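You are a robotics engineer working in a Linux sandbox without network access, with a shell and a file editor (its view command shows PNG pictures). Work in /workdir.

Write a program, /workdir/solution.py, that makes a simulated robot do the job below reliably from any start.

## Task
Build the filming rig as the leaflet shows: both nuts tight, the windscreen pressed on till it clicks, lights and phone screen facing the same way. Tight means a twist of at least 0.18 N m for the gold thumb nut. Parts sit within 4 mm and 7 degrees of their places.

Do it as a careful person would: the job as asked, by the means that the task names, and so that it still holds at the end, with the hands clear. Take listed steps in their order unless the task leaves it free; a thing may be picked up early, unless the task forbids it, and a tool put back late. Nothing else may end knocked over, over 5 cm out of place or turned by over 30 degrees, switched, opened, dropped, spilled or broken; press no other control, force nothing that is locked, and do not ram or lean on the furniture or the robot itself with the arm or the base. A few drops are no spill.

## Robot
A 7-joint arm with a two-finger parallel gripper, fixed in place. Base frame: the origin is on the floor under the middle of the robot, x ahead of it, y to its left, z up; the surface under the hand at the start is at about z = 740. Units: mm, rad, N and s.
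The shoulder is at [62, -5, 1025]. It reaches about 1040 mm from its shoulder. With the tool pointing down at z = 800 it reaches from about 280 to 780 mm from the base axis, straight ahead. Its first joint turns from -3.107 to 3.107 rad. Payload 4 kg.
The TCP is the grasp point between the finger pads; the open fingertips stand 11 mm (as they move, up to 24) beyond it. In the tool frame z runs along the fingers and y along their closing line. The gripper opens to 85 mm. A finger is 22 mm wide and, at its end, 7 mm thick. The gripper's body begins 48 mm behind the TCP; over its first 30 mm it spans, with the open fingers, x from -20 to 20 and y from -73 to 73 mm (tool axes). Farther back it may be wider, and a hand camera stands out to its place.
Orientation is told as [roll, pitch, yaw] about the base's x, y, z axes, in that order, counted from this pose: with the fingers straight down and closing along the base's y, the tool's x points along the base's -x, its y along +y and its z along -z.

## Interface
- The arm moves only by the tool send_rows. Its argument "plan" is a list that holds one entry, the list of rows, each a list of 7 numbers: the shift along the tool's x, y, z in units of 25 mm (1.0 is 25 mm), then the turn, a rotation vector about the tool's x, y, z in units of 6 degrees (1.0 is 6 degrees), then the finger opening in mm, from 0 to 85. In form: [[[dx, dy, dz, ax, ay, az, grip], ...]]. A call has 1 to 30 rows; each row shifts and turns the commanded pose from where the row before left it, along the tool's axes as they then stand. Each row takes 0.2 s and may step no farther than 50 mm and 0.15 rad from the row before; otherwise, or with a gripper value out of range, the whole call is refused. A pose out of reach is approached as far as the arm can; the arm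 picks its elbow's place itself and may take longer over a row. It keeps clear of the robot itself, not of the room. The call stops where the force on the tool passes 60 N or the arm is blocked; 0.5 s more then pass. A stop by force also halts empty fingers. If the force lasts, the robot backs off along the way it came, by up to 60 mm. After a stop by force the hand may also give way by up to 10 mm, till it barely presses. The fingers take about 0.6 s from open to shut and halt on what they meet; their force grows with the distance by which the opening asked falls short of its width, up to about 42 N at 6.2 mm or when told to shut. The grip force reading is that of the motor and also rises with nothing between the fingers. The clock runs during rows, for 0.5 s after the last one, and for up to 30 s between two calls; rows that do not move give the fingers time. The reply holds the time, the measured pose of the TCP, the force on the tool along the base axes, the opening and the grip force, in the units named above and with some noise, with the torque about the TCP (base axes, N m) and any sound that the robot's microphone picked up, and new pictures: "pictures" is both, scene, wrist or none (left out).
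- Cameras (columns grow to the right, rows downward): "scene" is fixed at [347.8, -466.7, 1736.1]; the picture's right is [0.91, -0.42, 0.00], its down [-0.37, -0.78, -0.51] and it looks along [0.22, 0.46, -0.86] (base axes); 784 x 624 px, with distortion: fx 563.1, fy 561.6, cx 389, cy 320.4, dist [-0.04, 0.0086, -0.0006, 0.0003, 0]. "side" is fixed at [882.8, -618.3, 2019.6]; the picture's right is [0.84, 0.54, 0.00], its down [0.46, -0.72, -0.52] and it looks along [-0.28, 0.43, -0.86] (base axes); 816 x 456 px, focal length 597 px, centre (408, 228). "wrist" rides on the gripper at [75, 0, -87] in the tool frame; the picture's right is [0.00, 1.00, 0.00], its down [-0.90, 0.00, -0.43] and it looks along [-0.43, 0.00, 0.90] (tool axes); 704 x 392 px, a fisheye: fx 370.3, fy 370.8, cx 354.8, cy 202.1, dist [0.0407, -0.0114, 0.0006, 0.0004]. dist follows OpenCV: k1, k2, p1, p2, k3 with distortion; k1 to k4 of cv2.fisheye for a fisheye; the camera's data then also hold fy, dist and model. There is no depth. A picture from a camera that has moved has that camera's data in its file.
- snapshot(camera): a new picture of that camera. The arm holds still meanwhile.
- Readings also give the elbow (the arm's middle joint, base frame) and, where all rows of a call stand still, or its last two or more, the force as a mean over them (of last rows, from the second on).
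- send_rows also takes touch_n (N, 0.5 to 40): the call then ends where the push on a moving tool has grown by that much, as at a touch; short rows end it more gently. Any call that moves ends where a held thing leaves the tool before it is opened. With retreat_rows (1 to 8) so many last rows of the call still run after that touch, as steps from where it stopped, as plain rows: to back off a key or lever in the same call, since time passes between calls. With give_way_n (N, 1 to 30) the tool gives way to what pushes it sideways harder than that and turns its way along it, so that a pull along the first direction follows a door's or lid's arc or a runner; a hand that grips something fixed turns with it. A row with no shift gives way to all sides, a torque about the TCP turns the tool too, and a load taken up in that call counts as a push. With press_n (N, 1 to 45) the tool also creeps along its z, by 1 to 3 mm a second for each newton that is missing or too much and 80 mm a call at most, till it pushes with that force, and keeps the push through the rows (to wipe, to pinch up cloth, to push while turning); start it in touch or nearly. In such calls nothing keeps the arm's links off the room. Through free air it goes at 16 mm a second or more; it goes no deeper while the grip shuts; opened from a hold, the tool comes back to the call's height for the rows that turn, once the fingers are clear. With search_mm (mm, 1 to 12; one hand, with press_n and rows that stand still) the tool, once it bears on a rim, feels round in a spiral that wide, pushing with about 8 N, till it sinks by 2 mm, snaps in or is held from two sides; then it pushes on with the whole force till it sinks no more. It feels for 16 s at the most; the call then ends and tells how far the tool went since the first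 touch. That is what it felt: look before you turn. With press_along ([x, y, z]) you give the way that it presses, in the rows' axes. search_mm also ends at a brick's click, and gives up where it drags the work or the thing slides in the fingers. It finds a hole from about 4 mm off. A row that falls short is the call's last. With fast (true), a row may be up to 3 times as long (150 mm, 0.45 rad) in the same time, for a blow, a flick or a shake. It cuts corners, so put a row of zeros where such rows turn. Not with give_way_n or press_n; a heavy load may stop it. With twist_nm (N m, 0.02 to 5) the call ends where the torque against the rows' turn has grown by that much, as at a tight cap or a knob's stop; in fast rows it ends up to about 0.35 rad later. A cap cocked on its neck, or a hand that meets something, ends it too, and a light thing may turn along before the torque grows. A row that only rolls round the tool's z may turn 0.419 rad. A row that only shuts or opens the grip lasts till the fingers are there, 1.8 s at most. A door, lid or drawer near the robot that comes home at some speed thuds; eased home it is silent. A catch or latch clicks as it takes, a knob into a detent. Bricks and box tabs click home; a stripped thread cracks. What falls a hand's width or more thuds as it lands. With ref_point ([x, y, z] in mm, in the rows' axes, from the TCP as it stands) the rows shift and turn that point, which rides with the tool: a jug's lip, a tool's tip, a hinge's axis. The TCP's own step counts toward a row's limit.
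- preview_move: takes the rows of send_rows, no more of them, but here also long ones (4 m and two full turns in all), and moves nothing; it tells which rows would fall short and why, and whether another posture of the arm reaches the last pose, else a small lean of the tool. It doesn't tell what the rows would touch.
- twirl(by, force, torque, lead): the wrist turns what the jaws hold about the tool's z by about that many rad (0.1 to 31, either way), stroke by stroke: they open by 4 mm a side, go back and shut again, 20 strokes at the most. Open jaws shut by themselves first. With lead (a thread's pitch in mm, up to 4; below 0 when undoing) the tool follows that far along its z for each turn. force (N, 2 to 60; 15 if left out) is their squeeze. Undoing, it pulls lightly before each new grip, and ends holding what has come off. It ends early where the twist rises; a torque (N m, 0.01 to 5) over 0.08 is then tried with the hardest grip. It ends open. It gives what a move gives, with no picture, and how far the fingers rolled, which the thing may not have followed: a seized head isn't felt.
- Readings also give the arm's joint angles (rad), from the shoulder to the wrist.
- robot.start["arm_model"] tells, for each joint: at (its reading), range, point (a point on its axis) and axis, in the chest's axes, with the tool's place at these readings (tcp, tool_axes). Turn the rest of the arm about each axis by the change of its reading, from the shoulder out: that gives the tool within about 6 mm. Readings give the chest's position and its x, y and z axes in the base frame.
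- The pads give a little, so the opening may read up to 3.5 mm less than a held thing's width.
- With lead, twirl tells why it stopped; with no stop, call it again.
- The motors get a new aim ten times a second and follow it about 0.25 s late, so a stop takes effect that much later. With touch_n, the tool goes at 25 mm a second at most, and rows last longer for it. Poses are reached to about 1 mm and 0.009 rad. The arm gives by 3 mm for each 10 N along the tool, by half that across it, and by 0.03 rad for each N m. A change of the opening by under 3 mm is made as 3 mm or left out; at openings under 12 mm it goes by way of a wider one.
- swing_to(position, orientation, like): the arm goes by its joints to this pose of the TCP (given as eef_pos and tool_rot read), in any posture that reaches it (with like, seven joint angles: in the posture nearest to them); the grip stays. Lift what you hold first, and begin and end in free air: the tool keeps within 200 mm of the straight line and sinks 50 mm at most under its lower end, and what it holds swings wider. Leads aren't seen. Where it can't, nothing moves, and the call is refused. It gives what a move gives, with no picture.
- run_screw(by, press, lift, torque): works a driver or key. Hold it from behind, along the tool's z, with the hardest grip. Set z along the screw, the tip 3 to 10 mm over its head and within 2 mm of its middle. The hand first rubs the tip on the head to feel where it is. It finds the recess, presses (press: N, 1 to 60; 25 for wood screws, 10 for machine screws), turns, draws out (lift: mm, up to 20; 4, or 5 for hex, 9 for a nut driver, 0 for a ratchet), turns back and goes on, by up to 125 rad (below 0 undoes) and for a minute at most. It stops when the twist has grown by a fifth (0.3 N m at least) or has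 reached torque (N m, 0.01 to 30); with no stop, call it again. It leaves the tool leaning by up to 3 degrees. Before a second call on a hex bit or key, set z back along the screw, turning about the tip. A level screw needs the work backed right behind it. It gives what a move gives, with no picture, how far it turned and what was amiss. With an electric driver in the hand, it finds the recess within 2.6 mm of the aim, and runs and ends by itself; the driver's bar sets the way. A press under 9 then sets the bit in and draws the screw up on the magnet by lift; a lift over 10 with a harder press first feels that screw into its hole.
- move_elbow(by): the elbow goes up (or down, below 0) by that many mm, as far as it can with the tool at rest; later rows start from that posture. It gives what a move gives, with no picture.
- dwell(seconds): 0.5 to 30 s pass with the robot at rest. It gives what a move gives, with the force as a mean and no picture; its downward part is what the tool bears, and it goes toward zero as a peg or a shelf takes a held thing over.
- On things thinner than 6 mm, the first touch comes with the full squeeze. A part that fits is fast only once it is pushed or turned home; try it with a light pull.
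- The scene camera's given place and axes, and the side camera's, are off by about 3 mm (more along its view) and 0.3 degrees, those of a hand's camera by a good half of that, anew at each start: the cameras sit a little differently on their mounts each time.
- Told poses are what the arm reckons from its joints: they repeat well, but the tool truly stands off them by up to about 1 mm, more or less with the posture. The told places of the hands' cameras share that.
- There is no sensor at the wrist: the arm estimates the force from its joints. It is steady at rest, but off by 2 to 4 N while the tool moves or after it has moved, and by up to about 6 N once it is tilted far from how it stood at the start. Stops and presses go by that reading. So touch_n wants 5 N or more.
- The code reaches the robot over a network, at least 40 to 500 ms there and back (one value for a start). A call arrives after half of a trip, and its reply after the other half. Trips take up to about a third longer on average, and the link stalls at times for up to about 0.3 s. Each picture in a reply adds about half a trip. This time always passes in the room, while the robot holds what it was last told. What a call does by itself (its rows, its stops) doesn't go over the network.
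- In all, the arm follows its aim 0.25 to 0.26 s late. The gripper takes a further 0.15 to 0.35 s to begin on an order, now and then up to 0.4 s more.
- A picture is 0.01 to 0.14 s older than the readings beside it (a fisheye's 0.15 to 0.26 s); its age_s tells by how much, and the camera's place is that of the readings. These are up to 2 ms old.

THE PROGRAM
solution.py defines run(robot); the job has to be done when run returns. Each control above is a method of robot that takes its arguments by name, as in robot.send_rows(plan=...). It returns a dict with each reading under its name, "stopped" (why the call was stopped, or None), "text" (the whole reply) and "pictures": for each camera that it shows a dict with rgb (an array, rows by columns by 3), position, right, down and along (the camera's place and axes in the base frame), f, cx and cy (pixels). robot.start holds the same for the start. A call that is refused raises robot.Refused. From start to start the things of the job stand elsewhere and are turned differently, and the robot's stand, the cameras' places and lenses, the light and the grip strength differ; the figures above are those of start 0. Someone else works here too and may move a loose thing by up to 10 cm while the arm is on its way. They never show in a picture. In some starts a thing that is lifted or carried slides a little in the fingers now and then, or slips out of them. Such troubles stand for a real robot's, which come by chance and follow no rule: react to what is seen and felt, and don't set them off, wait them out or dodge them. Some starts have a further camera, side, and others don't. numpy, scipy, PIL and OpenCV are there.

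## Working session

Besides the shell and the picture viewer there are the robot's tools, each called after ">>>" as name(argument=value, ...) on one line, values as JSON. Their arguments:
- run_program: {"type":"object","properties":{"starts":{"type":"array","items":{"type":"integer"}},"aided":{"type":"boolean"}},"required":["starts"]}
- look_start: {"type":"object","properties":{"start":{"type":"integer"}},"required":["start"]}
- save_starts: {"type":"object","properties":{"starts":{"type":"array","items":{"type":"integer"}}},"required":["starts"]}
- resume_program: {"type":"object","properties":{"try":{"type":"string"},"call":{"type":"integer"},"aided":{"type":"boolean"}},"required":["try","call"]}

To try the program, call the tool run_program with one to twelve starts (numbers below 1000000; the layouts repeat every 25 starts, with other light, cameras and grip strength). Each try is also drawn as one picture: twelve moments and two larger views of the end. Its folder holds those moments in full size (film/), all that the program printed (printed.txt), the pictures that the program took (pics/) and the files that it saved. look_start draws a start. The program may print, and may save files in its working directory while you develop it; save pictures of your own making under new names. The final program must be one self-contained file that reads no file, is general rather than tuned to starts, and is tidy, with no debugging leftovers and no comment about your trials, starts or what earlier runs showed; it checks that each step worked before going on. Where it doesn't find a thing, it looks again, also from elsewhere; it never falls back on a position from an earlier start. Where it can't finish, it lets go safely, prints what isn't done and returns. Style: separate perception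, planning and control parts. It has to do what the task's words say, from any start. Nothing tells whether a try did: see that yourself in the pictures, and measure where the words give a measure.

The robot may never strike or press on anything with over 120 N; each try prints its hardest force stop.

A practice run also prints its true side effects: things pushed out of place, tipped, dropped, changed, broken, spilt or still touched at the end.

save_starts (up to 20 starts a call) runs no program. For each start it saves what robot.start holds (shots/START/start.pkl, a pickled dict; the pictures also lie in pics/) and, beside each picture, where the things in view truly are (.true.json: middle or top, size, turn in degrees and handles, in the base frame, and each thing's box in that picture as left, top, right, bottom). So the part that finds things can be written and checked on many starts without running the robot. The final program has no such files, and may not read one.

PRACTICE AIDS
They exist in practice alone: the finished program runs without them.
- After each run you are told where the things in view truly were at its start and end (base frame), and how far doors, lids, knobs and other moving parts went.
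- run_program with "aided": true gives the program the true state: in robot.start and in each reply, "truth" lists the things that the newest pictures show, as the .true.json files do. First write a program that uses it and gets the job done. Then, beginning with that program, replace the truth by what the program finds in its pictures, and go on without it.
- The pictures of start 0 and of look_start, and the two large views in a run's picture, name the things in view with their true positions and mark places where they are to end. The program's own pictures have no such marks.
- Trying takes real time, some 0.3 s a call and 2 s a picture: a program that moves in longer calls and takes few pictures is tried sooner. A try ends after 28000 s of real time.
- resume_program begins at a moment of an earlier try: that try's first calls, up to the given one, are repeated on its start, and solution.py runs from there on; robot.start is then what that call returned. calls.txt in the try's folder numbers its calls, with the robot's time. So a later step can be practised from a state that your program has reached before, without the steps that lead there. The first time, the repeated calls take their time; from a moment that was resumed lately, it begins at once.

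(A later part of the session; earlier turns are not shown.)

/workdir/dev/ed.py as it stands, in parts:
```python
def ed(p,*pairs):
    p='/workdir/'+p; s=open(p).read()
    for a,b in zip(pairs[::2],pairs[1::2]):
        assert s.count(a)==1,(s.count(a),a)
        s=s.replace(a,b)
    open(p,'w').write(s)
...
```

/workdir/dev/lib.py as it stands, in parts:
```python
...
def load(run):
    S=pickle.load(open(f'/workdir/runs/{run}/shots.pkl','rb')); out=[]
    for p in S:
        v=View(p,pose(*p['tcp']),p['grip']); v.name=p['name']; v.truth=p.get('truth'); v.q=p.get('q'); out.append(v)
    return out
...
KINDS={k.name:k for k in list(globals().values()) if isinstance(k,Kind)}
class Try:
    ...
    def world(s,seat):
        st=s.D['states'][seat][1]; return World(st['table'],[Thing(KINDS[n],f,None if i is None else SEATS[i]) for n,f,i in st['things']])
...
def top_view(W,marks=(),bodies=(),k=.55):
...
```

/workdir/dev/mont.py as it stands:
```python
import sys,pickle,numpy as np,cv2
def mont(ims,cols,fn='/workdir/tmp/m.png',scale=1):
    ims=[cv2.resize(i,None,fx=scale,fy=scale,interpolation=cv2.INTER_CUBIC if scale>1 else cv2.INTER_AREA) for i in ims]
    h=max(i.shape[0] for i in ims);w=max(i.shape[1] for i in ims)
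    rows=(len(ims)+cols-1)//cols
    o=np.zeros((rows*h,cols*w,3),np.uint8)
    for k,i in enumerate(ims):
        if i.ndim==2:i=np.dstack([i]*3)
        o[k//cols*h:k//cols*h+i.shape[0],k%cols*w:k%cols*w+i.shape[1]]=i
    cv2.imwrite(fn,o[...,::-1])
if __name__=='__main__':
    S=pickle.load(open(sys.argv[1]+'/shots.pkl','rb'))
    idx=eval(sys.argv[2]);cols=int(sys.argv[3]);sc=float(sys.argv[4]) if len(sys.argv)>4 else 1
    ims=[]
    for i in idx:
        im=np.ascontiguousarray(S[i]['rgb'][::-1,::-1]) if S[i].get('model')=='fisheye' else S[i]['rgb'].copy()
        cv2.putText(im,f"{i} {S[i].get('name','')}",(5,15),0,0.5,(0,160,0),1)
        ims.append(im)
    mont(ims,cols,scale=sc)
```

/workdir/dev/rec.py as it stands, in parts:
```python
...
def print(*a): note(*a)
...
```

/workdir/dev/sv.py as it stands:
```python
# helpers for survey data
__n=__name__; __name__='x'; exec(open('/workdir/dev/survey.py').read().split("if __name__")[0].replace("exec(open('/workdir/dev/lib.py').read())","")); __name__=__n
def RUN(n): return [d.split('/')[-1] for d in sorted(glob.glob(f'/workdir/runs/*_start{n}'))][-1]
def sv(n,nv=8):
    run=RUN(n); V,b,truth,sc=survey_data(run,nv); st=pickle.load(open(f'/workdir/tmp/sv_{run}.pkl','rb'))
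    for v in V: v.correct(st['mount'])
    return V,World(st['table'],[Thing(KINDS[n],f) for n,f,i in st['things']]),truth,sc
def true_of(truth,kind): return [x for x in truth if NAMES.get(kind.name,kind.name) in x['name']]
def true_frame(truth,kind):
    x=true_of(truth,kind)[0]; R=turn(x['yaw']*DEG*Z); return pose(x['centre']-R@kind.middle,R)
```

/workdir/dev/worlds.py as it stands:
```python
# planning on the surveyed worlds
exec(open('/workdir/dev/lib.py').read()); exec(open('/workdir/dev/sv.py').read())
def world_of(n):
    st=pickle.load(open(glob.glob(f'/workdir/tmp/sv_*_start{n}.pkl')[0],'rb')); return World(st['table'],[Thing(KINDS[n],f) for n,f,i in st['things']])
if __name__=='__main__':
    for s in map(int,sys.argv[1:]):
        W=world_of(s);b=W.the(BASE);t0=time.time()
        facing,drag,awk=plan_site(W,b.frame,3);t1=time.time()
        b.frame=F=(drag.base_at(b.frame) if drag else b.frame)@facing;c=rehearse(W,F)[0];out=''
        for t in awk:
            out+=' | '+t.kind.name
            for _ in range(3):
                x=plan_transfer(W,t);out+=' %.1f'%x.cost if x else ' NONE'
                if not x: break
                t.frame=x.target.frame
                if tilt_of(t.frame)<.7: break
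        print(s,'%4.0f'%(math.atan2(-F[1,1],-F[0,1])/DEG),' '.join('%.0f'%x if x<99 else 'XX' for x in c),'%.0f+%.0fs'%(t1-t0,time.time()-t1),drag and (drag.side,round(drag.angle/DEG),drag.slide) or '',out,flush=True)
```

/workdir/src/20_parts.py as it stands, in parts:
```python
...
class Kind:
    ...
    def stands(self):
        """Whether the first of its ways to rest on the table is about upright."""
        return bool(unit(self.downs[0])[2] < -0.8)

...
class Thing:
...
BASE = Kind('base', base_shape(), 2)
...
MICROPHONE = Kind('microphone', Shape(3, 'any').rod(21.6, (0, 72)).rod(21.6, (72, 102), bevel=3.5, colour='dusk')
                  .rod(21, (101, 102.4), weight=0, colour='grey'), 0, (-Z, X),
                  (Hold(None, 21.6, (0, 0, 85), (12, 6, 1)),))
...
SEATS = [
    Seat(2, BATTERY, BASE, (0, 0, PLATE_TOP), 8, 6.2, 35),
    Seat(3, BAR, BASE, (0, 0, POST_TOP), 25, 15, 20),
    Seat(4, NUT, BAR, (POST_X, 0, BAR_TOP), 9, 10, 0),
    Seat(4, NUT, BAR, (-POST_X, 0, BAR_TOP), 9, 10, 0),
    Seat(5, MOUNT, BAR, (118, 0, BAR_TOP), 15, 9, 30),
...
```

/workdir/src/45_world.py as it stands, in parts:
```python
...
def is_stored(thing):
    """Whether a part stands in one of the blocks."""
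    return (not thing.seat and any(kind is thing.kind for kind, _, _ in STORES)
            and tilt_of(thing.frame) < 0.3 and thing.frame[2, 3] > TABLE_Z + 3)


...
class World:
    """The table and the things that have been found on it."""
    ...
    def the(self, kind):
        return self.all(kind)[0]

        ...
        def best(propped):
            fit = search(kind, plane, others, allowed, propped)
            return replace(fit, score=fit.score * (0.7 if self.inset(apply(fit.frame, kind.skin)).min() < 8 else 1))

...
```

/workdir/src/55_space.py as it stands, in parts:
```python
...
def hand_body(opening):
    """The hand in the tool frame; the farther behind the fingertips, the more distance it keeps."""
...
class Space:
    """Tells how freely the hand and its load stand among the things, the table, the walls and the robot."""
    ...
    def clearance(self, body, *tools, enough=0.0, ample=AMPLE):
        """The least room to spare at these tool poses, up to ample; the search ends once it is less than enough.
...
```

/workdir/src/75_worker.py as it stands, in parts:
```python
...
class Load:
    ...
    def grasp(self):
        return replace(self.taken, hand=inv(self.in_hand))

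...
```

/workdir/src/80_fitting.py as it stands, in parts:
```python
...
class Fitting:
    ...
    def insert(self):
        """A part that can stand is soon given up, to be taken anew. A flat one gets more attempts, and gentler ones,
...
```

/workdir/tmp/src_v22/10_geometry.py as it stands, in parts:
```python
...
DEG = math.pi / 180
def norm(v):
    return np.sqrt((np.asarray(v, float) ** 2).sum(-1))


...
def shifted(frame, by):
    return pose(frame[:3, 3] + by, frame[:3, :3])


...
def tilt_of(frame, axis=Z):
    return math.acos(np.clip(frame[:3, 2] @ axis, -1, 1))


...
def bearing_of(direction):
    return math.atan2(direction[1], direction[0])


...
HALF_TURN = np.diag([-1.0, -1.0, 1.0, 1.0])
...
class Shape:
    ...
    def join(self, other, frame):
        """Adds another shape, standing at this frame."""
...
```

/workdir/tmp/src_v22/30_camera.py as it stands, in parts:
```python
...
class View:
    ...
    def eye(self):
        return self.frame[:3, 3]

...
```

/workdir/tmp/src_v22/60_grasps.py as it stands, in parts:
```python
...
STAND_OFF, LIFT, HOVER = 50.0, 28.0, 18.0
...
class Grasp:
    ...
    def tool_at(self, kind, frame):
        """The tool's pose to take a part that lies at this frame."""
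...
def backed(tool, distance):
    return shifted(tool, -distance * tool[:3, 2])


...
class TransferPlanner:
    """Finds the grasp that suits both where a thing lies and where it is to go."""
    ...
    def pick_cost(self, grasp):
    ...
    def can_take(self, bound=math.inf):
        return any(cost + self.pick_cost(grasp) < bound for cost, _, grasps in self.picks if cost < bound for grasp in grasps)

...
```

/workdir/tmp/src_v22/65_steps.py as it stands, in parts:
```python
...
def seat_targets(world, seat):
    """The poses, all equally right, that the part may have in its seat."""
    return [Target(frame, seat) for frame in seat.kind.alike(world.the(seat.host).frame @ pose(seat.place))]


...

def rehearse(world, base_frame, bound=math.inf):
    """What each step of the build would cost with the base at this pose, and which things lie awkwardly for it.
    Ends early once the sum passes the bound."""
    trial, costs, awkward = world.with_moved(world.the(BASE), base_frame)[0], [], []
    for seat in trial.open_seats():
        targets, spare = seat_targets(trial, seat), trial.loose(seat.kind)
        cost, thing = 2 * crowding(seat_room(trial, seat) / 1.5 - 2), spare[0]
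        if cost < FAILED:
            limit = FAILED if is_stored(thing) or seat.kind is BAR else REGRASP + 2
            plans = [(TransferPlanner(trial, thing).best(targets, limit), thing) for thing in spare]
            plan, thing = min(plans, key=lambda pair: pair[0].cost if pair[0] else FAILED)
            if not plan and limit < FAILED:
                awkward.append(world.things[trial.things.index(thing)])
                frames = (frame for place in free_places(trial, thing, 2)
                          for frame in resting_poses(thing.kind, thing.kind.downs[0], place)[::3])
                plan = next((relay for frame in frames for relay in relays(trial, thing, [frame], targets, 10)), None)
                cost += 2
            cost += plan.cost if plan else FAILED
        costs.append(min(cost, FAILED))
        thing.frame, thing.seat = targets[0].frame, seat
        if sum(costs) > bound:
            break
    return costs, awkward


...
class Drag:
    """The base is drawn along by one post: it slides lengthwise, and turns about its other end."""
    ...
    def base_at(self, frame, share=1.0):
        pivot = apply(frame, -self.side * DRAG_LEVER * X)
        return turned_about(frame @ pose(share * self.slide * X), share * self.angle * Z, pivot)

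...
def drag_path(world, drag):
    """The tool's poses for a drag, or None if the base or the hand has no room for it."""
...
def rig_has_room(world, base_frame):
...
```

```bash
cd /workdir && cat dev/rec.py | cut -c1-220 && cat dev/lib.py | cut -c1-200
```

```text
# ---------------- dev: recording and resuming ----------------
import pickle, traceback, time as _time, base64
np.set_printoptions(precision=2, suppress=True, linewidth=170)
KINDS = {k.name: k for k in list(globals().values()) if isinstance(k, Kind)}
DEV = dict(log=[], states={}, notes=['-'], worker=None)
def note(*a):
    DEV['notes'].append('[%d] ' % (len(DEV['log']) - 1) + ' '.join(str(round(x, 2)) if isinstance(x, float) else str(x) for x in a))
    if DEV.get('echo'): _print(DEV['notes'][-1])
_print = print
def print(*a): note(*a)
def state_of(w):
    return dict(table=w.world.table, mount=w.mount_error, scene=w.scene_error, things=[(t.kind.name, t.frame.copy(), SEATS.index(t.seat) if t.seat else None) for t in w.world.things])
def restore(w, s):
    w.world.table, w.mount_error, w.scene_error = s['table'], s['mount'], s.get('scene', np.eye(4))
    w.world.things = [Thing(KINDS[n], f, None if i is None else SEATS[i], checked=True) for n, f, i in s['things']]
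def strip(r):
    return {**r, 'pictures': {k: {a: b for a, b in p.items() if a != 'rgb'} for k, p in (r.get('pictures') or {}).items()}}
class Recorder:
    def __init__(s, robot):
        s.robot, s.start, s.Refused = robot, robot.start, robot.Refused
        DEV['log'].append(('start', {}, strip(robot.start)))
    def __getattr__(s, name):
        def call(**k):
            t0 = _time.time()
            try: r = getattr(s.robot, name)(**k)
            except s.Refused as e:
                DEV['log'].append((name, k, str(e))); note('REFUSED', name, e); raise
            DEV['log'].append((name, k, dict(strip(r), real=_time.time() - t0)))
            if 'heard' in r['text']: note('SOUND', r.get('heard'))
            return r
        return call
def hook(owner, name, after=None, before=None):
    d = globals(); f = d[name] if owner is None else getattr(owner, name)
    def g(*a, **k):
        try: before and before(*a, **k)
        except Exception: note('HOOK', traceback.format_exc()[-200:])
        r = f(*a, **k)
        try: after and after(r, *a, **k)
        except Exception: note('HOOK', traceback.format_exc()[-200:])
        return r
    if owner is None: d[name] = g
    else: setattr(owner, name, g)
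def delta(a, b, p=(0, 0, 0)): return '%s %s' % (apply(b, p) - apply(a, p), rotvec_of(b[:3, :3] @ a[:3, :3].T) / DEG)
def brief(f): return '%.2f(%.2f/%.2f/%.0f)' % (rating(f), f.score, f.colour, f.amount)
TN = {'base':'rig base','bar':'rig bar','microphone':'pencil mic','phone':'purple phone','leaflet':'rig leaflet'}
def terr(kind, frame):
    r = next((r for n, k, r in [e for e in DEV['log'] if e][::-1] if not isinstance(r, str) and r.get('truth')), None)
    c = [t for t in r['truth'] if TN.get(kind.name, kind.name) in t['name']] if r else []
    if not c: return ''
    m = apply(frame, kind.middle); t = min(c, key=lambda t: norm(m - t['centre']))
    return ' T%s t%d' % ((t['centre'] - m).round(1), t['tilt'])
hook(None, 'note_changes', lambda r, *a, **k: (DEV.update(quiet=0), (r[0] or r[1]) and note('  CHANGES', [[t.kind.name for t in x] for x in r])), lambda *a, **k: DEV.update(quiet=1))
hook(None, 'refit', lambda r, w, t, v: (not DEV.get('quiet') or rating(r) < 0.2) and note('  refit', t.kind.name, brief(r), delta(t.frame, r.frame, t.kind.middle), terr(t.kind, r.frame)))
hook(World, 'search_near', lambda r, w, k, p, *a, **o: note('  NEAR', k.name, brief(r), apply(r.frame, k.middle) - p, 'tilt', round(tilt_of(r.frame) / DEG), terr(k, r.frame)))
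hook(Outline, 'locate', lambda r, o, h, v, *a, **k: note('  load', 'SLIP' if r[1] else '', delta(h, r[0]), terr(o.kind, v.tool @ r[0])))
hook(Outline, 'learn', lambda r, o, h, v: note('  learn', delta(h, r), terr(o.kind, v.tool @ r)))
hook(Outline, 'measure', lambda r, o, h, v, s: note('  SHOWN', None) if r is None else note('  SHOWN', delta(h, r), terr(o.kind, v.tool @ r)))
hook(None, 'plan_site', lambda r, *a: note('site', r and (r[0][0, 0], r[1], [t.kind.name for t in r[2]]), 'cpu', _time.process_time()))
hook(Fitting, 'enter', lambda r, f, *a, **k: note('  enter', r, a, list(k.values()), 'short', float(f.short), f.arm.tool[:2, 3] - f.home[:2, 3]))
hook(Fitting, 'push_home', lambda r, f: note('  home', r, float(f.short)))
hook(Fitting, 'screw_down', lambda r, f: note('  screwed', r, float(f.short), f.arm.reply['stopped']))
hook(None, 'fit_in_seat', lambda r, w, t, v: note('  seated', t.kind.name, brief(r), delta(t.frame, r.frame), terr(t.kind, t.frame)))
hook(None, 'examine', lambda r, k, fr, v, o, st, *a, **b: st is HOSTING and note('  host', k.name, brief(r), delta(fr, r.frame, k.middle), terr(k, r.frame)))
hook(None, 'press_on', lambda r, w, t, f: note('  PRESSED', t.kind.name, float(f), 'short', float(r), w.arm.sounds))
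hook(None, 'stands_proud', lambda r, w, t, v: r and note('  PROUD', t.kind.name))
hook(None, 'has_fallen', lambda r, w, t, v: r and note('  FALLEN', t.kind.name))
hook(Arm, 'push', lambda r, a, f, i, fl: note('    push %d felt %.1f over floor %.1f' % (f, r, a.tool[2, 3] - fl)))
hook(Arm, 'twirl', lambda r, a, **k: note('    twirl', float(r), a.reply['stopped']))
hook(Worker, 'first_survey', lambda r, w: note('survey', [k.name for k in w.world.missing()]))
hook(Worker, 'shove', before=lambda w, t, p: note('SHOVE', t.kind.name, p[2][:3, 3] - p[1][:3, 3], round(tilt_of(p[1], -Z) / DEG)))
hook(Worker, 'review', before=lambda w: note('REVIEW'))
hook(Worker, 'lay_down', before=lambda w, t=None: note('lay down' if t else 'PARK'))
def _save(j, seats):
    w, i = j.worker, SEATS.index(seats[0])
    DEV['states']['c%d' % (len(DEV['log']) - 1)] = (len(DEV['log']) - 1, state_of(w))
    DEV['states'].setdefault(i, (len(DEV['log']) - 1, state_of(w)))
    if i >= STOP: raise KeyboardInterrupt
    note('=== seat', i, seats[0].kind.name, 't', w.arm.reply['time'], 'cpu', _time.process_time())
hook(Job, 'advance', before=_save)
hook(Worker, '__init__', lambda r, w, *a: DEV.update(worker=w))
hook(Worker, 'take', before=lambda w, t, g: note('take', t.kind.name, 'cost', float(g.cost), 'w', g.width, 'tilt', round(tilt_of(g.tool_at(t.kind, t.frame), -Z) / DEG), 'up-tilt', round(tilt_of(g.hand, -Z) / DEG)))
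hook(Worker, 'close_on', lambda r, w, *a: note('  width', w.arm.opening))
_survey, _room = Worker.first_survey, Job.make_room
Worker.first_survey = lambda w: restore(w, pickle.loads(base64.b64decode(STATE))) if STATE else _survey(w)
Job.make_room = lambda j: STATE or _room(j)
_run = run
def run(robot):
    try: _run(Recorder(robot))
    except KeyboardInterrupt: pass
    except Exception: note(traceback.format_exc()[-900:])
    if DEV['worker']: DEV['states']['end'] = (len(DEV['log']) - 1, state_of(DEV['worker']))
    if not DEV.get('echo'):
        pickle.dump(dict(log=DEV['log'], states=DEV['states'], state0=STATE), open('log.pkl', 'wb'))
        open('notes.txt', 'w').write('\n'.join(DEV['notes']) + '\n')
        _print(DEV['notes'][-1][-200:])
import glob,pickle,sys,inspect,json,time
sys.path.insert(0,'/workdir/dev')
from mont import mont
for f in sorted(glob.glob('/workdir/src/*.py')): exec(compile(open(f).read(),f,'exec'))
np.set_printoptions(precision=2,suppress=True,linewidth=170)
def load(run):
    S=pickle.load(open(f'/workdir/runs/{run}/shots.pkl','rb')); out=[]
    for p in S:
        v=View(p,pose(*p['tcp']),p['grip']); v.name=p['name']; v.truth=p.get('truth'); v.q=p.get('q'); out.append(v)
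    return out
def overlay(v,items,scale=3,pad=15,crop=True,size=None):
    P=[]
    for shape,T in items:
        p=apply(T,shape.contours(apply(inv(T),v.eye))[0]); P.append(v.project(p))
    P=np.vstack(P); P=P[v.inside(P,0)]
    if crop and len(P): lo=np.maximum(P.min(0)-pad,0).astype(int); hi=np.minimum(P.max(0)+pad,v.size).astype(int)
    else: lo=np.array([0,0]);hi=v.size
    if size: scale=size/max(hi-lo)
    im=cv2.resize(v.rgb[lo[1]:hi[1],lo[0]:hi[0]],None,fx=scale,fy=scale,interpolation=cv2.INTER_CUBIC)
    for p in (P-lo+.5)*scale-.5: cv2.circle(im,(int(p[0]*16),int(p[1]*16)),14,(0,255,0),-1,cv2.LINE_AA,4)
    return np.ascontiguousarray(im[::-1,::-1]) if v.fisheye else im
def rectify(v,T,o,ex,ey,xr,yr,ppm=8,grid=5):
    xs=np.arange(xr[0],xr[1],1/ppm);ys=np.arange(yr[1],yr[0],-1/ppm)
    P=np.asarray(o,float)+xs[None,:,None]*ex+ys[:,None,None]*ey
    im=cv2.remap(v.rgb,v.project(apply(T,P)).astype(np.float32),None,cv2.INTER_CUBIC)
    for x in range(int(np.ceil(xr[0]/grid))*grid,int(xr[1]),grid):
        for y in range(int(np.ceil(yr[0]/grid))*grid,int(yr[1]),grid):
            c=(int(round((x-xr[0])*ppm)),int(round((yr[1]-y)*ppm)))
            cv2.circle(im,c,2 if x%(2*grid)==0 and y%(2*grid)==0 else 1,(0,200,0),-1)
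        if x%(2*grid)==0: cv2.putText(im,str(x),(int((x-xr[0])*ppm)-10,12),0,.4,(0,130,0),1)
    for y in range(int(np.ceil(yr[0]/grid/2))*2*grid,int(yr[1]),2*grid): cv2.putText(im,str(y),(0,int((yr[1]-y)*ppm)+4),0,.4,(0,130,0),1)
    return im
def flat(x,y,z,yaw): return pose((x,y,z),turn(Z*yaw*DEG))
class Ob:
    def __init__(s,fn,T,views,free='',st=None,**P):
        s.fn=fn;s.T=T;s.T0=T;s.views=views;s.P={k:float(p.default) for k,p in inspect.signature(fn).parameters.items()};s.P.update(P);s.P0=dict(s.P)
        s.free=list(s.P) if free=='*' else free.split(); s.st=springs((20,20,.3),(.003,.003,.2)) if st is None else st
def bundle(obs,he=None,fit_he=True,vs=(0.3,0.001),reaches=(7,5,4,3,2,2,2),psig=1.0,verbose=True):
    views=list({id(v):v for o in obs for v in o.views}.values())
    he=np.zeros(6) if he is None else np.array(he,float); vd={id(v):np.zeros(6) for v in views}
    n=6; vi={}
    for v in views: vi[id(v)]=n;n+=6
    for o in obs: o.i=n;n+=6+len(o.free)
    tw=lambda t:pose(t[:3],turn(t[3:]))
    for reach in reaches:
        for v in views: v.frame=v.told@tw(he)@tw(vd[id(v)]); v.cache.pop('hand',None)
        K=np.zeros((n,n));st=np.zeros(n);C=[];G=[];W=[]
        K[:6,:6]=springs(2.,.006) if fit_he else springs(1e-4,1e-7); st[:6]=he if fit_he else 0
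        for v in views: i=vi[id(v)];K[i:i+6,i:i+6]=springs(*vs);st[i:i+6]=vd[id(v)]
        for o in obs:
            sh=o.fn(**o.P);o.shape=sh; i=o.i;K[i:i+6,i:i+6]=o.st; st[i:i+6]=np.r_[o.T[:3,3]-o.T0[:3,3],rotvec_of(o.T[:3,:3]@o.T0[:3,:3].T)]
            alt=[]
            for j,k in enumerate(o.free):
                K[i+6+j,i+6+j]=psig**-2; st[i+6+j]=o.P[k]-o.P0[k]; alt.append(o.fn(**{**o.P,k:o.P[k]+1e-4}))
            o.sc=[]
            for v in o.views:
                m=match_edges(v,sh,o.T,reach,own_hand=getattr(o,'own',False))
                if not m: continue
                c=np.zeros((len(m.gap),n)); c[:,i:i+6]=twist_columns(m,o.T[:3,3])
                cc=-twist_columns(m,v.eye); Rc=v.frame[:3,:3]; cc=np.hstack([cc[:,:3]@Rc,cc[:,3:]@Rc]); c[:,:6]=cc; c[:,vi[id(v)]:vi[id(v)]+6]=cc
                e=apply(inv(o.T),v.eye); p0=sh.all_contours(e)[0]
                for j,a in enumerate(alt):
                    p1=a.all_contours(e)[0]
                    if len(p1)==len(p0): c[:,i+6+j]=(((p1-p0)[m.number]/1e-4)@o.T[:3,:3].T*m.slope).sum(1)
                C.append(c);G.append(m.gap);W.append(m.weight*m.trust); o.sc.append((m.weight*m.trust*np.exp(-.5*(m.gap/.8)**2)).sum()/m.weight.sum())
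        step,N=robust_step(np.vstack(C),np.concatenate(G),np.concatenate(W),.4*reach,K,st)
        he+=step[:6]
        for v in views: vd[id(v)]+=step[vi[id(v)]:vi[id(v)]+6]
        for o in obs:
            o.T=twisted(o.T,step[o.i:o.i+6],o.T[:3,3])
            for j,k in enumerate(o.free): o.P[k]+=step[o.i+6+j]
    sg=np.sqrt(np.diag(np.linalg.inv(N)))
    for v in views: v.frame=v.told@tw(he)@tw(vd[id(v)]); v.d=vd[id(v)]
    if verbose:
        print('he',he[:3],he[3:]/DEG,'sig',sg[:3],sg[3:6]/DEG,'view rms',np.sqrt((np.array(list(vd.values()))**2).mean(0))*[1,1,1,57,57,57])
        for o in obs:
            o.shape=o.fn(**o.P)
            print(o.fn.__name__,o.T[:3,3],Rotation.from_matrix(o.T[:3,:3]).as_euler('xyz',degrees=True),'score',np.array(o.sc))
            if o.free: print('    ',', '.join(f'{k}={o.P[k]:.2f}'+('?' if sg[o.i+6+j]>.3 else '') for j,k in enumerate(o.free)))
    return he
from replay import full_log
KINDS={k.name:k for k in list(globals().values()) if isinstance(k,Kind)}
class Try:
    def __init__(s,run): s.D=full_log(run); s.L=s.D['log']
    def world(s,seat):
        st=s.D['states'][seat][1]; return World(st['table'],[Thing(KINDS[n],f,None if i is None else SEATS[i]) for n,f,i in st['things']])
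    def view(s,i,load=None):
        r=s.L[i][2];p=r['pictures']['wrist'];v=View(p,camera_frame(p)@inv(CAMERA_MOUNT),r['grip_width'],load);v.correct(s.D['states']['end'][1]['mount']);v.truth=r.get('truth');return v
    def he(s): M=s.D['states']['end'][1]['mount']; return np.r_[M[:3,3],rotvec_of(M[:3,:3])]
def load_cases(pattern='*'):
    for f in sorted(glob.glob(f'/workdir/tmp/loads/{pattern}.pkl')):
        for o in pickle.load(open(f,'rb')):
            o['views']=[]
            for p in o['pics']:
                v=View(p['pic'],camera_frame(p['pic'])@inv(CAMERA_MOUNT),p['opening']); v.correct(o['mount']); v.call,v.centre,v.tilt=p['call'],p['centre'],p['tilt']; o['views'].append(v)
            o['kind']=KINDS[o['kind']]; yield o
def top_view(W,marks=(),bodies=(),k=.55):
    im=np.full((int(1250*k),int(1750*k),3),255,np.uint8); px=lambda p:np.rint(np.stack([950-p[...,1],1200-p[...,0]],-1)*k).astype(np.int32)
    cv2.polylines(im,[cv2.convexHull(px(apply(W.table,TABLE.skin)))],True,(0,0,0))
    for t in W.things:
        for s in range(len(t.solids)):
            S=t.solids; c=np.array(list(itertools.product((-1,1),repeat=3)))*S.half[s]@S.rot[s].T+S.centre[s]
            cv2.polylines(im,[cv2.convexHull(px(c))],True,(200,0,0) if t.seat else (0,0,200))
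        cv2.putText(im,t.kind.name[:6],tuple(px(t.middle)+(6,-6)),0,.35,(0,120,0))
    for r in (320,650,725): cv2.circle(im,tuple(px(SHOULDER)),int(r*k),(200,200,200))
    for m in marks: cv2.drawMarker(im,tuple(px(np.asarray(m))),(255,0,255),1,8)
    for b in bodies:
        for q in px(b[::3]): cv2.circle(im,tuple(q),0,(255,140,0))
    return im
```

```bash
cd /workdir && export OMP_NUM_THREADS=1 OPENBLAS_NUM_THREADS=1 && cat > tmp/a1.py <<'E'
exec(open('/workdir/dev/lib.py').read())
def states(run): return pickle.load(open(f'/workdir/runs/{run}/log.pkl','rb'))['states']
def wof(st): return World(st['table'],[Thing(KINDS[n],f,None if i is None else SEATS[i]) for n,f,i in st['things']])
S=states('025_start126')
print([k for k in S])
W0=wof(S[0][1]); 
print('rehearse at seat0',rehearse(W0,W0.the(BASE).frame)[0])
W=wof(S['end'][1]); mic=W.the(MICROPHONE)
P=TransferPlanner(W,mic); print(len(P.picks),P.can_take(), P.best(seat_targets(W,SEATS[8])))
print('mic',mic.frame[:3,3], W0.the(MICROPHONE).frame[:3,3], 'stored',is_stored(mic))
ok=[(round(c+P.pick_cost(g),1),round(tilt_of(t,-Z)/DEG),round(bearing_of(t[:3,2])/DEG),round(bearing_of(t[:3,0])/DEG)) for c,t,gs in P.picks for g in gs if P.pick_cost(g)<math.inf]
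print(len(ok),ok[:20])
mont([top_view(W0),top_view(W)],1)
E
python3 tmp/a1.py
```

```text
['c77', 0, 'c118', 1, 'c151', 2, 'c175', 3, 'c199', 4, 'c204', 'c228', 5, 'c256', 6, 'c285', 7, 'c310', 8, 'c364', 'c393', 'c420', 'c446', 'c472', 'c498', 'end']
rehearse at seat0 [np.float64(0.15113703589024774), np.float64(2.1055560894366883), 0.0017069859007732286, 0.07042233385070892, 0.3019482643453684, np.float64(3.3992915053587662), 0.10424632996641162, 0.0714204520582136, np.float64(2.004046024171374), 1.3789042873821438, np.float64(4.766626590841334), np.float64(0.2833520282211186), np.float64(0.3135379195407139)]
218 False None
mic [586.16 414.6  748.63] [586.16 414.6  748.63] stored True
0 []
```

View /workdir/tmp/m.png

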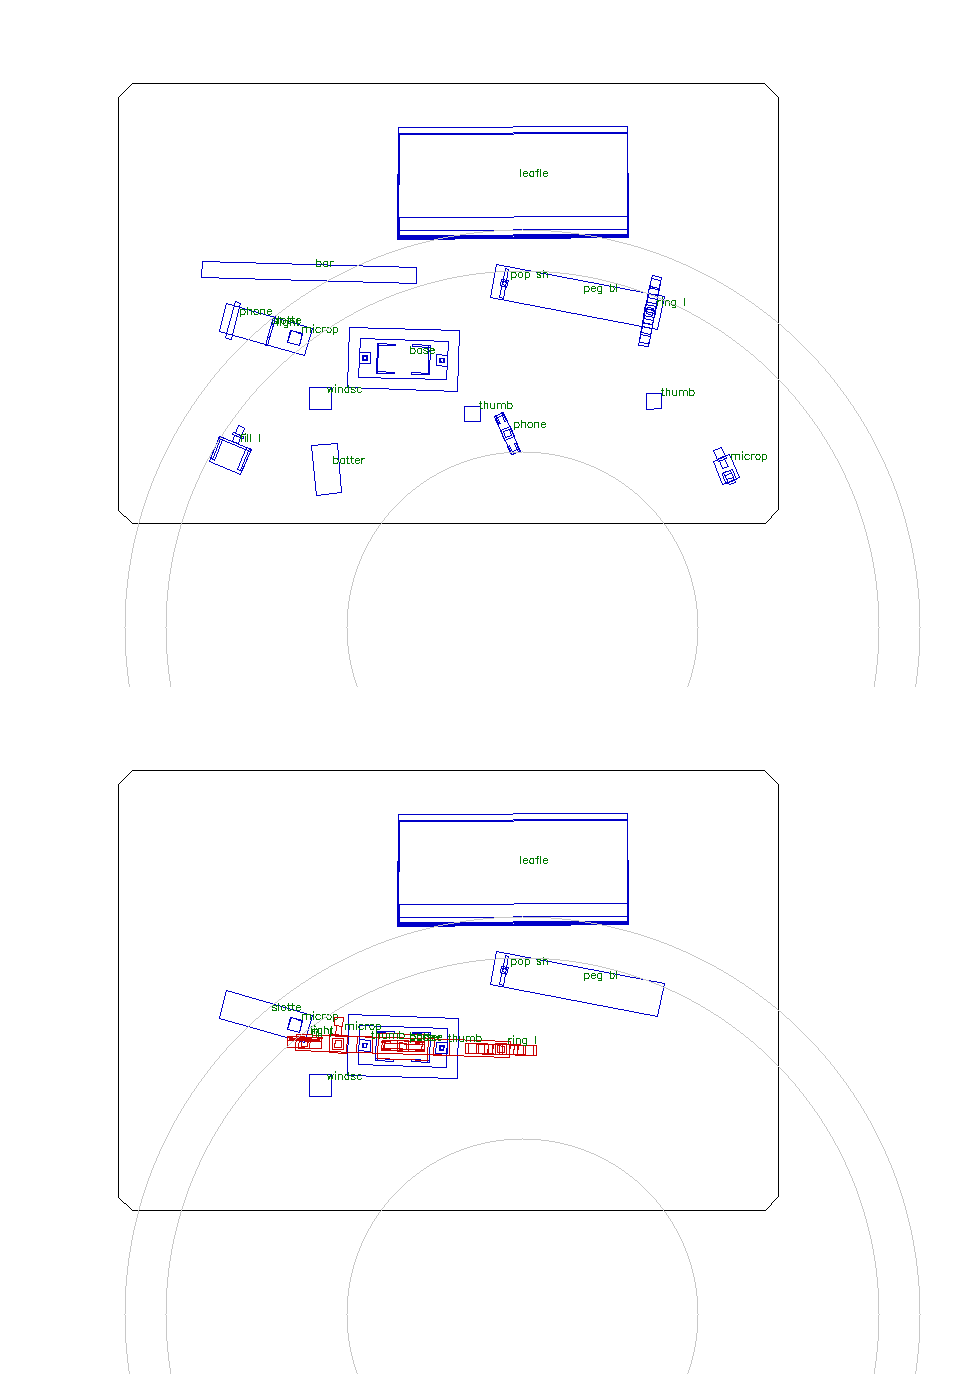

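```bash
cd /workdir && export OMP_NUM_THREADS=1 OPENBLAS_NUM_THREADS=1 && cp -r src tmp/src_v25 && cat dev/ed.py && cat >> dev/lib.py <<'E'
def states(run): return pickle.load(open(f'/workdir/runs/{run}/log.pkl','rb'))['states']
def wof(st): return World(st['table'],[Thing(KINDS[n],f,None if i is None else SEATS[i]) for n,f,i in st['things']])
E
cat > tmp/e.py <<'E'
import sys; sys.path.insert(0,'dev')
from ed import *
ed('65_steps','''def rehearse(world''','''def hemmed_in(world, thing, grasp):
    """Whether the hand that takes a thing passes the rig too narrowly to count on it before the rig stands."""
    rig = Space(world, *(other for other in world.things if not other.seat))
    tool = grasp.tool_at(thing.kind, thing.frame)
    return rig.clearance(hand_body(round(grasp.opening)), tool, backed(tool, STAND_OFF / 2), shifted(tool, LIFT * Z)) < 3


def rehearse(world''')
ed('65_steps','''                cost += 2
''','''                cost += 2
            elif plan and is_stored(thing) and hemmed_in(trial, thing, plan.grasp):
                cost += 20
''')
E
python3 tmp/e.py; (python3 dev/worlds.py 100 101 102 103 104 105 106 107 108 109 110 111 > tmp/w1.txt 2>&1 &  python3 dev/worlds.py 112 113 114 115 116 117 118 119 120 121 122 123 > tmp/w2.txt 2>&1; wait); cat tmp/w1.txt tmp/w2.txt; ls tmp/sv_* | wc -l
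```

```text
def ed(p,*pairs):
    p='/workdir/'+p; s=open(p).read()
    for a,b in zip(pairs[::2],pairs[1::2]):
        assert s.count(a)==1,(s.count(a),a)
        s=s.replace(a,b)
    open(p,'w').write(s)
def redef(p,name,new):
    """replace a top-level def/class or a method (name with leading 4 spaces)"""
    import re
    p='/workdir/'+p; L=open(p).read().split('\n'); ind=len(name)-len(name.lstrip()); name=name.strip()
    i=[k for k,l in enumerate(L) if re.match(' '*ind+r'(def|class) '+name+r'\b',l)]; assert len(i)==1,(name,i); i=i[0]
    j=i+1
    while j<len(L) and (not L[j].strip() or len(L[j])-len(L[j].lstrip())>ind): j+=1
    while not L[j-1].strip(): j-=1
    if not new.strip():
        while not L[i-1].strip(): i-=1
    L[i:j]=new.strip('\n').split('\n') if new.strip() else []
    open(p,'w').write('\n'.join(L))
100   95 1 0 0 0 1 3 0 0 0 1 0 0 0 2+1s  
101  -11 0 XX 0 0 6 XX 0 0 6 1 1 0 0 4+3s   | microphone mount 9.3 | microphone 3.5
102 -156 0 1 0 0 0 6 0 0 1 0 0 0 0 12+2s (-1, 17, 0)  | fill light 5.8
103  -87 0 0 0 0 1 6 0 1 0 1 4 0 1 2+2s   | fill light 11.1
104  -10 0 0 0 0 1 7 0 0 0 1 1 2 1 10+3s (1, -10, 0)  | fill light 10.3 6.5
105  -81 1 0 0 0 0 6 0 0 0 0 0 0 0 8+3s (1, -10, 0)  | fill light 9.1 5.5
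106  123 2 0 0 2 1 6 0 0 0 0 0 0 1 2+3s   | fill light 11.4 5.6
107  136 0 0 0 6 1 6 1 0 0 0 0 0 6 6+5s   | thumb nut 4.0 | fill light 9.2 5.7 | windscreen 3.5
108  -96 0 0 0 0 0 6 0 1 0 0 0 0 0 2+2s   | fill light 8.2
109  177 0 0 0 0 0 6 0 0 0 0 0 0 0 2+3s   | fill light 9.5 5.8
110  -60 0 0 0 0 0 6 0 1 0 0 0 0 0 2+3s   | fill light 9.7 6.0
111 -170 0 0 0 6 1 6 0 0 3 0 0 1 0 5+2s (1, 10, 15)  | thumb nut 3.6 | fill light 9.6
112   -3 1 0 0 0 0 3 1 0 0 1 0 1 1 4+1s (-1, -10, 0) 
113  -15 0 0 0 0 1 6 0 0 0 1 0 0 6 4+3s   | fill light 6.1 | windscreen 3.5
114  -77 0 0 0 0 2 6 0 0 0 1 0 0 0 2+3s   | fill light 9.5 5.8
115  -10 1 0 0 6 2 2 0 0 0 0 0 1 0 12+1s (1, -10, 0)  | thumb nut 3.5
116  -57 0 0 0 0 0 6 3 1 0 0 0 1 0 4+1s (-1, -10, 0)  | fill light 7.8
117  -27 1 2 0 0 1 6 0 0 0 0 0 0 0 4+2s   | fill light NONE
118  -35 0 0 0 0 0 6 0 1 0 1 1 0 0 2+1s   | fill light NONE
119 -154 1 0 0 6 1 6 0 0 0 1 0 0 0 2+2s   | thumb nut 3.6 | fill light 9.0 5.3
120 -109 0 0 0 0 1 6 0 0 0 0 0 0 0 2+1s   | fill light 5.8
121   89 0 0 0 0 0 2 1 0 0 0 0 0 0 1+1s  
122  -21 0 1 0 0 0 6 0 1 0 1 1 0 2 9+2s (1, 10, 0)  | fill light 8.9 5.2
123 -161 6 0 0 6 1 1 0 0 3 0 0 0 0 4+3s   | battery 6.2 | thumb nut 3.6
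30Traceback (most recent call last):
  File "/workdir/tmp/e.py", line 3, in <module>
    ed('65_steps','''def rehearse(world''','''def hemmed_in(world, thing, grasp):
    ~~^^^^^^^^^^^^^^^^^^^^^^^^^^^^^^^^^^^^^^^^^^^^^^^^^^^^^^^^^^^^^^^^^^^^^^^^^^^
        """Whether the hand that takes a thing passes the rig too narrowly to count on it before the rig stands."""
        ^^^^^^^^^^^^^^^^^^^^^^^^^^^^^^^^^^^^^^^^^^^^^^^^^^^^^^^^^^^^^^^^^^^^^^^^^^^^^^^^^^^^^^^^^^^^^^^^^^^^^^^^^^^
    ...<4 lines>...
    
    
    def rehearse(world''')
    ^^^^^^^^^^^^^^^^^^^^^^
  File "/workdir/dev/ed.py", line 2, in ed
    p='/workdir/'+p; s=open(p).read()
                       ~~~~^^^
FileNotFoundError: [Errno 2] No such file or directory: '/workdir/65_steps'
```

```bash
cd /workdir && export OMP_NUM_THREADS=1 OPENBLAS_NUM_THREADS=1 && sed -i "s#p='/workdir/'+p; s=#p='/workdir/'+(p if '/' in p else 'src/'+p+'.py'); s=#; s#p='/workdir/'+p; L=#p='/workdir/'+(p if '/' in p else 'src/'+p+'.py'); L=#" dev/ed.py && python3 tmp/e.py && ls tmp/sv_* | tr '\n' ' ' && cat > tmp/a2.py <<'E'
exec(open('/workdir/dev/worlds.py').read().split("if __name__")[0])
W=world_of(int(sys.argv[1])); now=W.the(BASE).frame
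mont([top_view(W)],1)
drags = [Drag(side, angle * DEG, slide) for side in (1, -1) for angle in (0, 10, -10, 17, -17, 24, -24) for slide in (0, 15, -15, 28, -28, 40, -40) if angle or slide]
for d in sorted(drags, key=lambda drag: 4 * abs(drag.angle) + 0.03 * abs(drag.slide)):
    f=d.base_at(now)
    if norm(f[:3,3]-now[:3,3])>44: continue
    r=[rig_has_room(W,f@x) for x in (np.eye(4),HALF_TURN)]
    p=drag_path(W,d)
    if p or any(r):
        print(d.side,round(d.angle/DEG),d.slide,r,bool(p),[' '.join('%.0f'%c for c in rehearse(W,f@x)[0]) for x,ok in zip((np.eye(4),HALF_TURN),r) if ok and p])
E
python3 tmp/a2.py 101
```

```text
tmp/sv_016_start1.pkl tmp/sv_016_start3.pkl tmp/sv_017_start51.pkl tmp/sv_017_start54.pkl tmp/sv_017_start56.pkl tmp/sv_017_start57.pkl tmp/sv_019_start100.pkl tmp/sv_019_start101.pkl tmp/sv_019_start102.pkl tmp/sv_019_start103.pkl tmp/sv_019_start104.pkl tmp/sv_019_start105.pkl tmp/sv_019_start106.pkl tmp/sv_019_start107.pkl tmp/sv_019_start108.pkl tmp/sv_019_start109.pkl tmp/sv_019_start110.pkl tmp/sv_019_start111.pkl tmp/sv_020_start112.pkl tmp/sv_020_start113.pkl tmp/sv_020_start114.pkl tmp/sv_020_start115.pkl tmp/sv_020_start116.pkl tmp/sv_020_start117.pkl tmp/sv_020_start118.pkl tmp/sv_020_start119.pkl tmp/sv_020_start120.pkl tmp/sv_020_start121.pkl tmp/sv_020_start122.pkl tmp/sv_020_start123.pkl 1 10 0 [True, True] False []
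1 -10 0 [True, True] False []
-1 -10 0 [True, True] False []
1 0 -28 [True, True] False []
-1 0 -28 [True, True] False []
1 10 15 [True, True] False []
1 10 -15 [True, True] False []
1 -10 15 [True, True] False []
1 -10 -15 [True, True] False []
-1 -10 15 [True, True] False []
-1 -10 -15 [True, True] False []
1 17 0 [True, True] False []
1 -17 0 [True, True] False []
1 0 -40 [True, True] False []
-1 0 -40 [True, True] False []
1 10 28 [True, True] False []
1 10 -28 [True, True] False []
1 -10 28 [True, True] False []
1 -10 -28 [True, True] False []
-1 10 -28 [True, True] False []
-1 -10 28 [True, True] False []
-1 -10 -28 [True, True] False []
1 17 15 [True, True] False []
1 17 -15 [True, True] False []
1 -17 15 [True, True] False []
1 -17 -15 [True, True] False []
-1 -17 15 [True, True] False []
1 24 0 [True, True] False []
1 -24 0 [True, True] False []
-1 -24 0 [True, True] False []
1 10 -40 [True, True] False []
1 -10 -40 [True, True] False []
-1 -10 40 [True, True] False []
1 17 28 [True, True] False []
1 17 -28 [True, True] False []
1 -17 28 [True, True] False []
1 -17 -28 [True, True] False []
-1 17 -28 [True, True] False []
-1 -17 28 [True, True] False []
1 24 -15 [True, True] False []
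1 -24 -15 [True, True] False []
-1 -24 15 [True, True] False []
```

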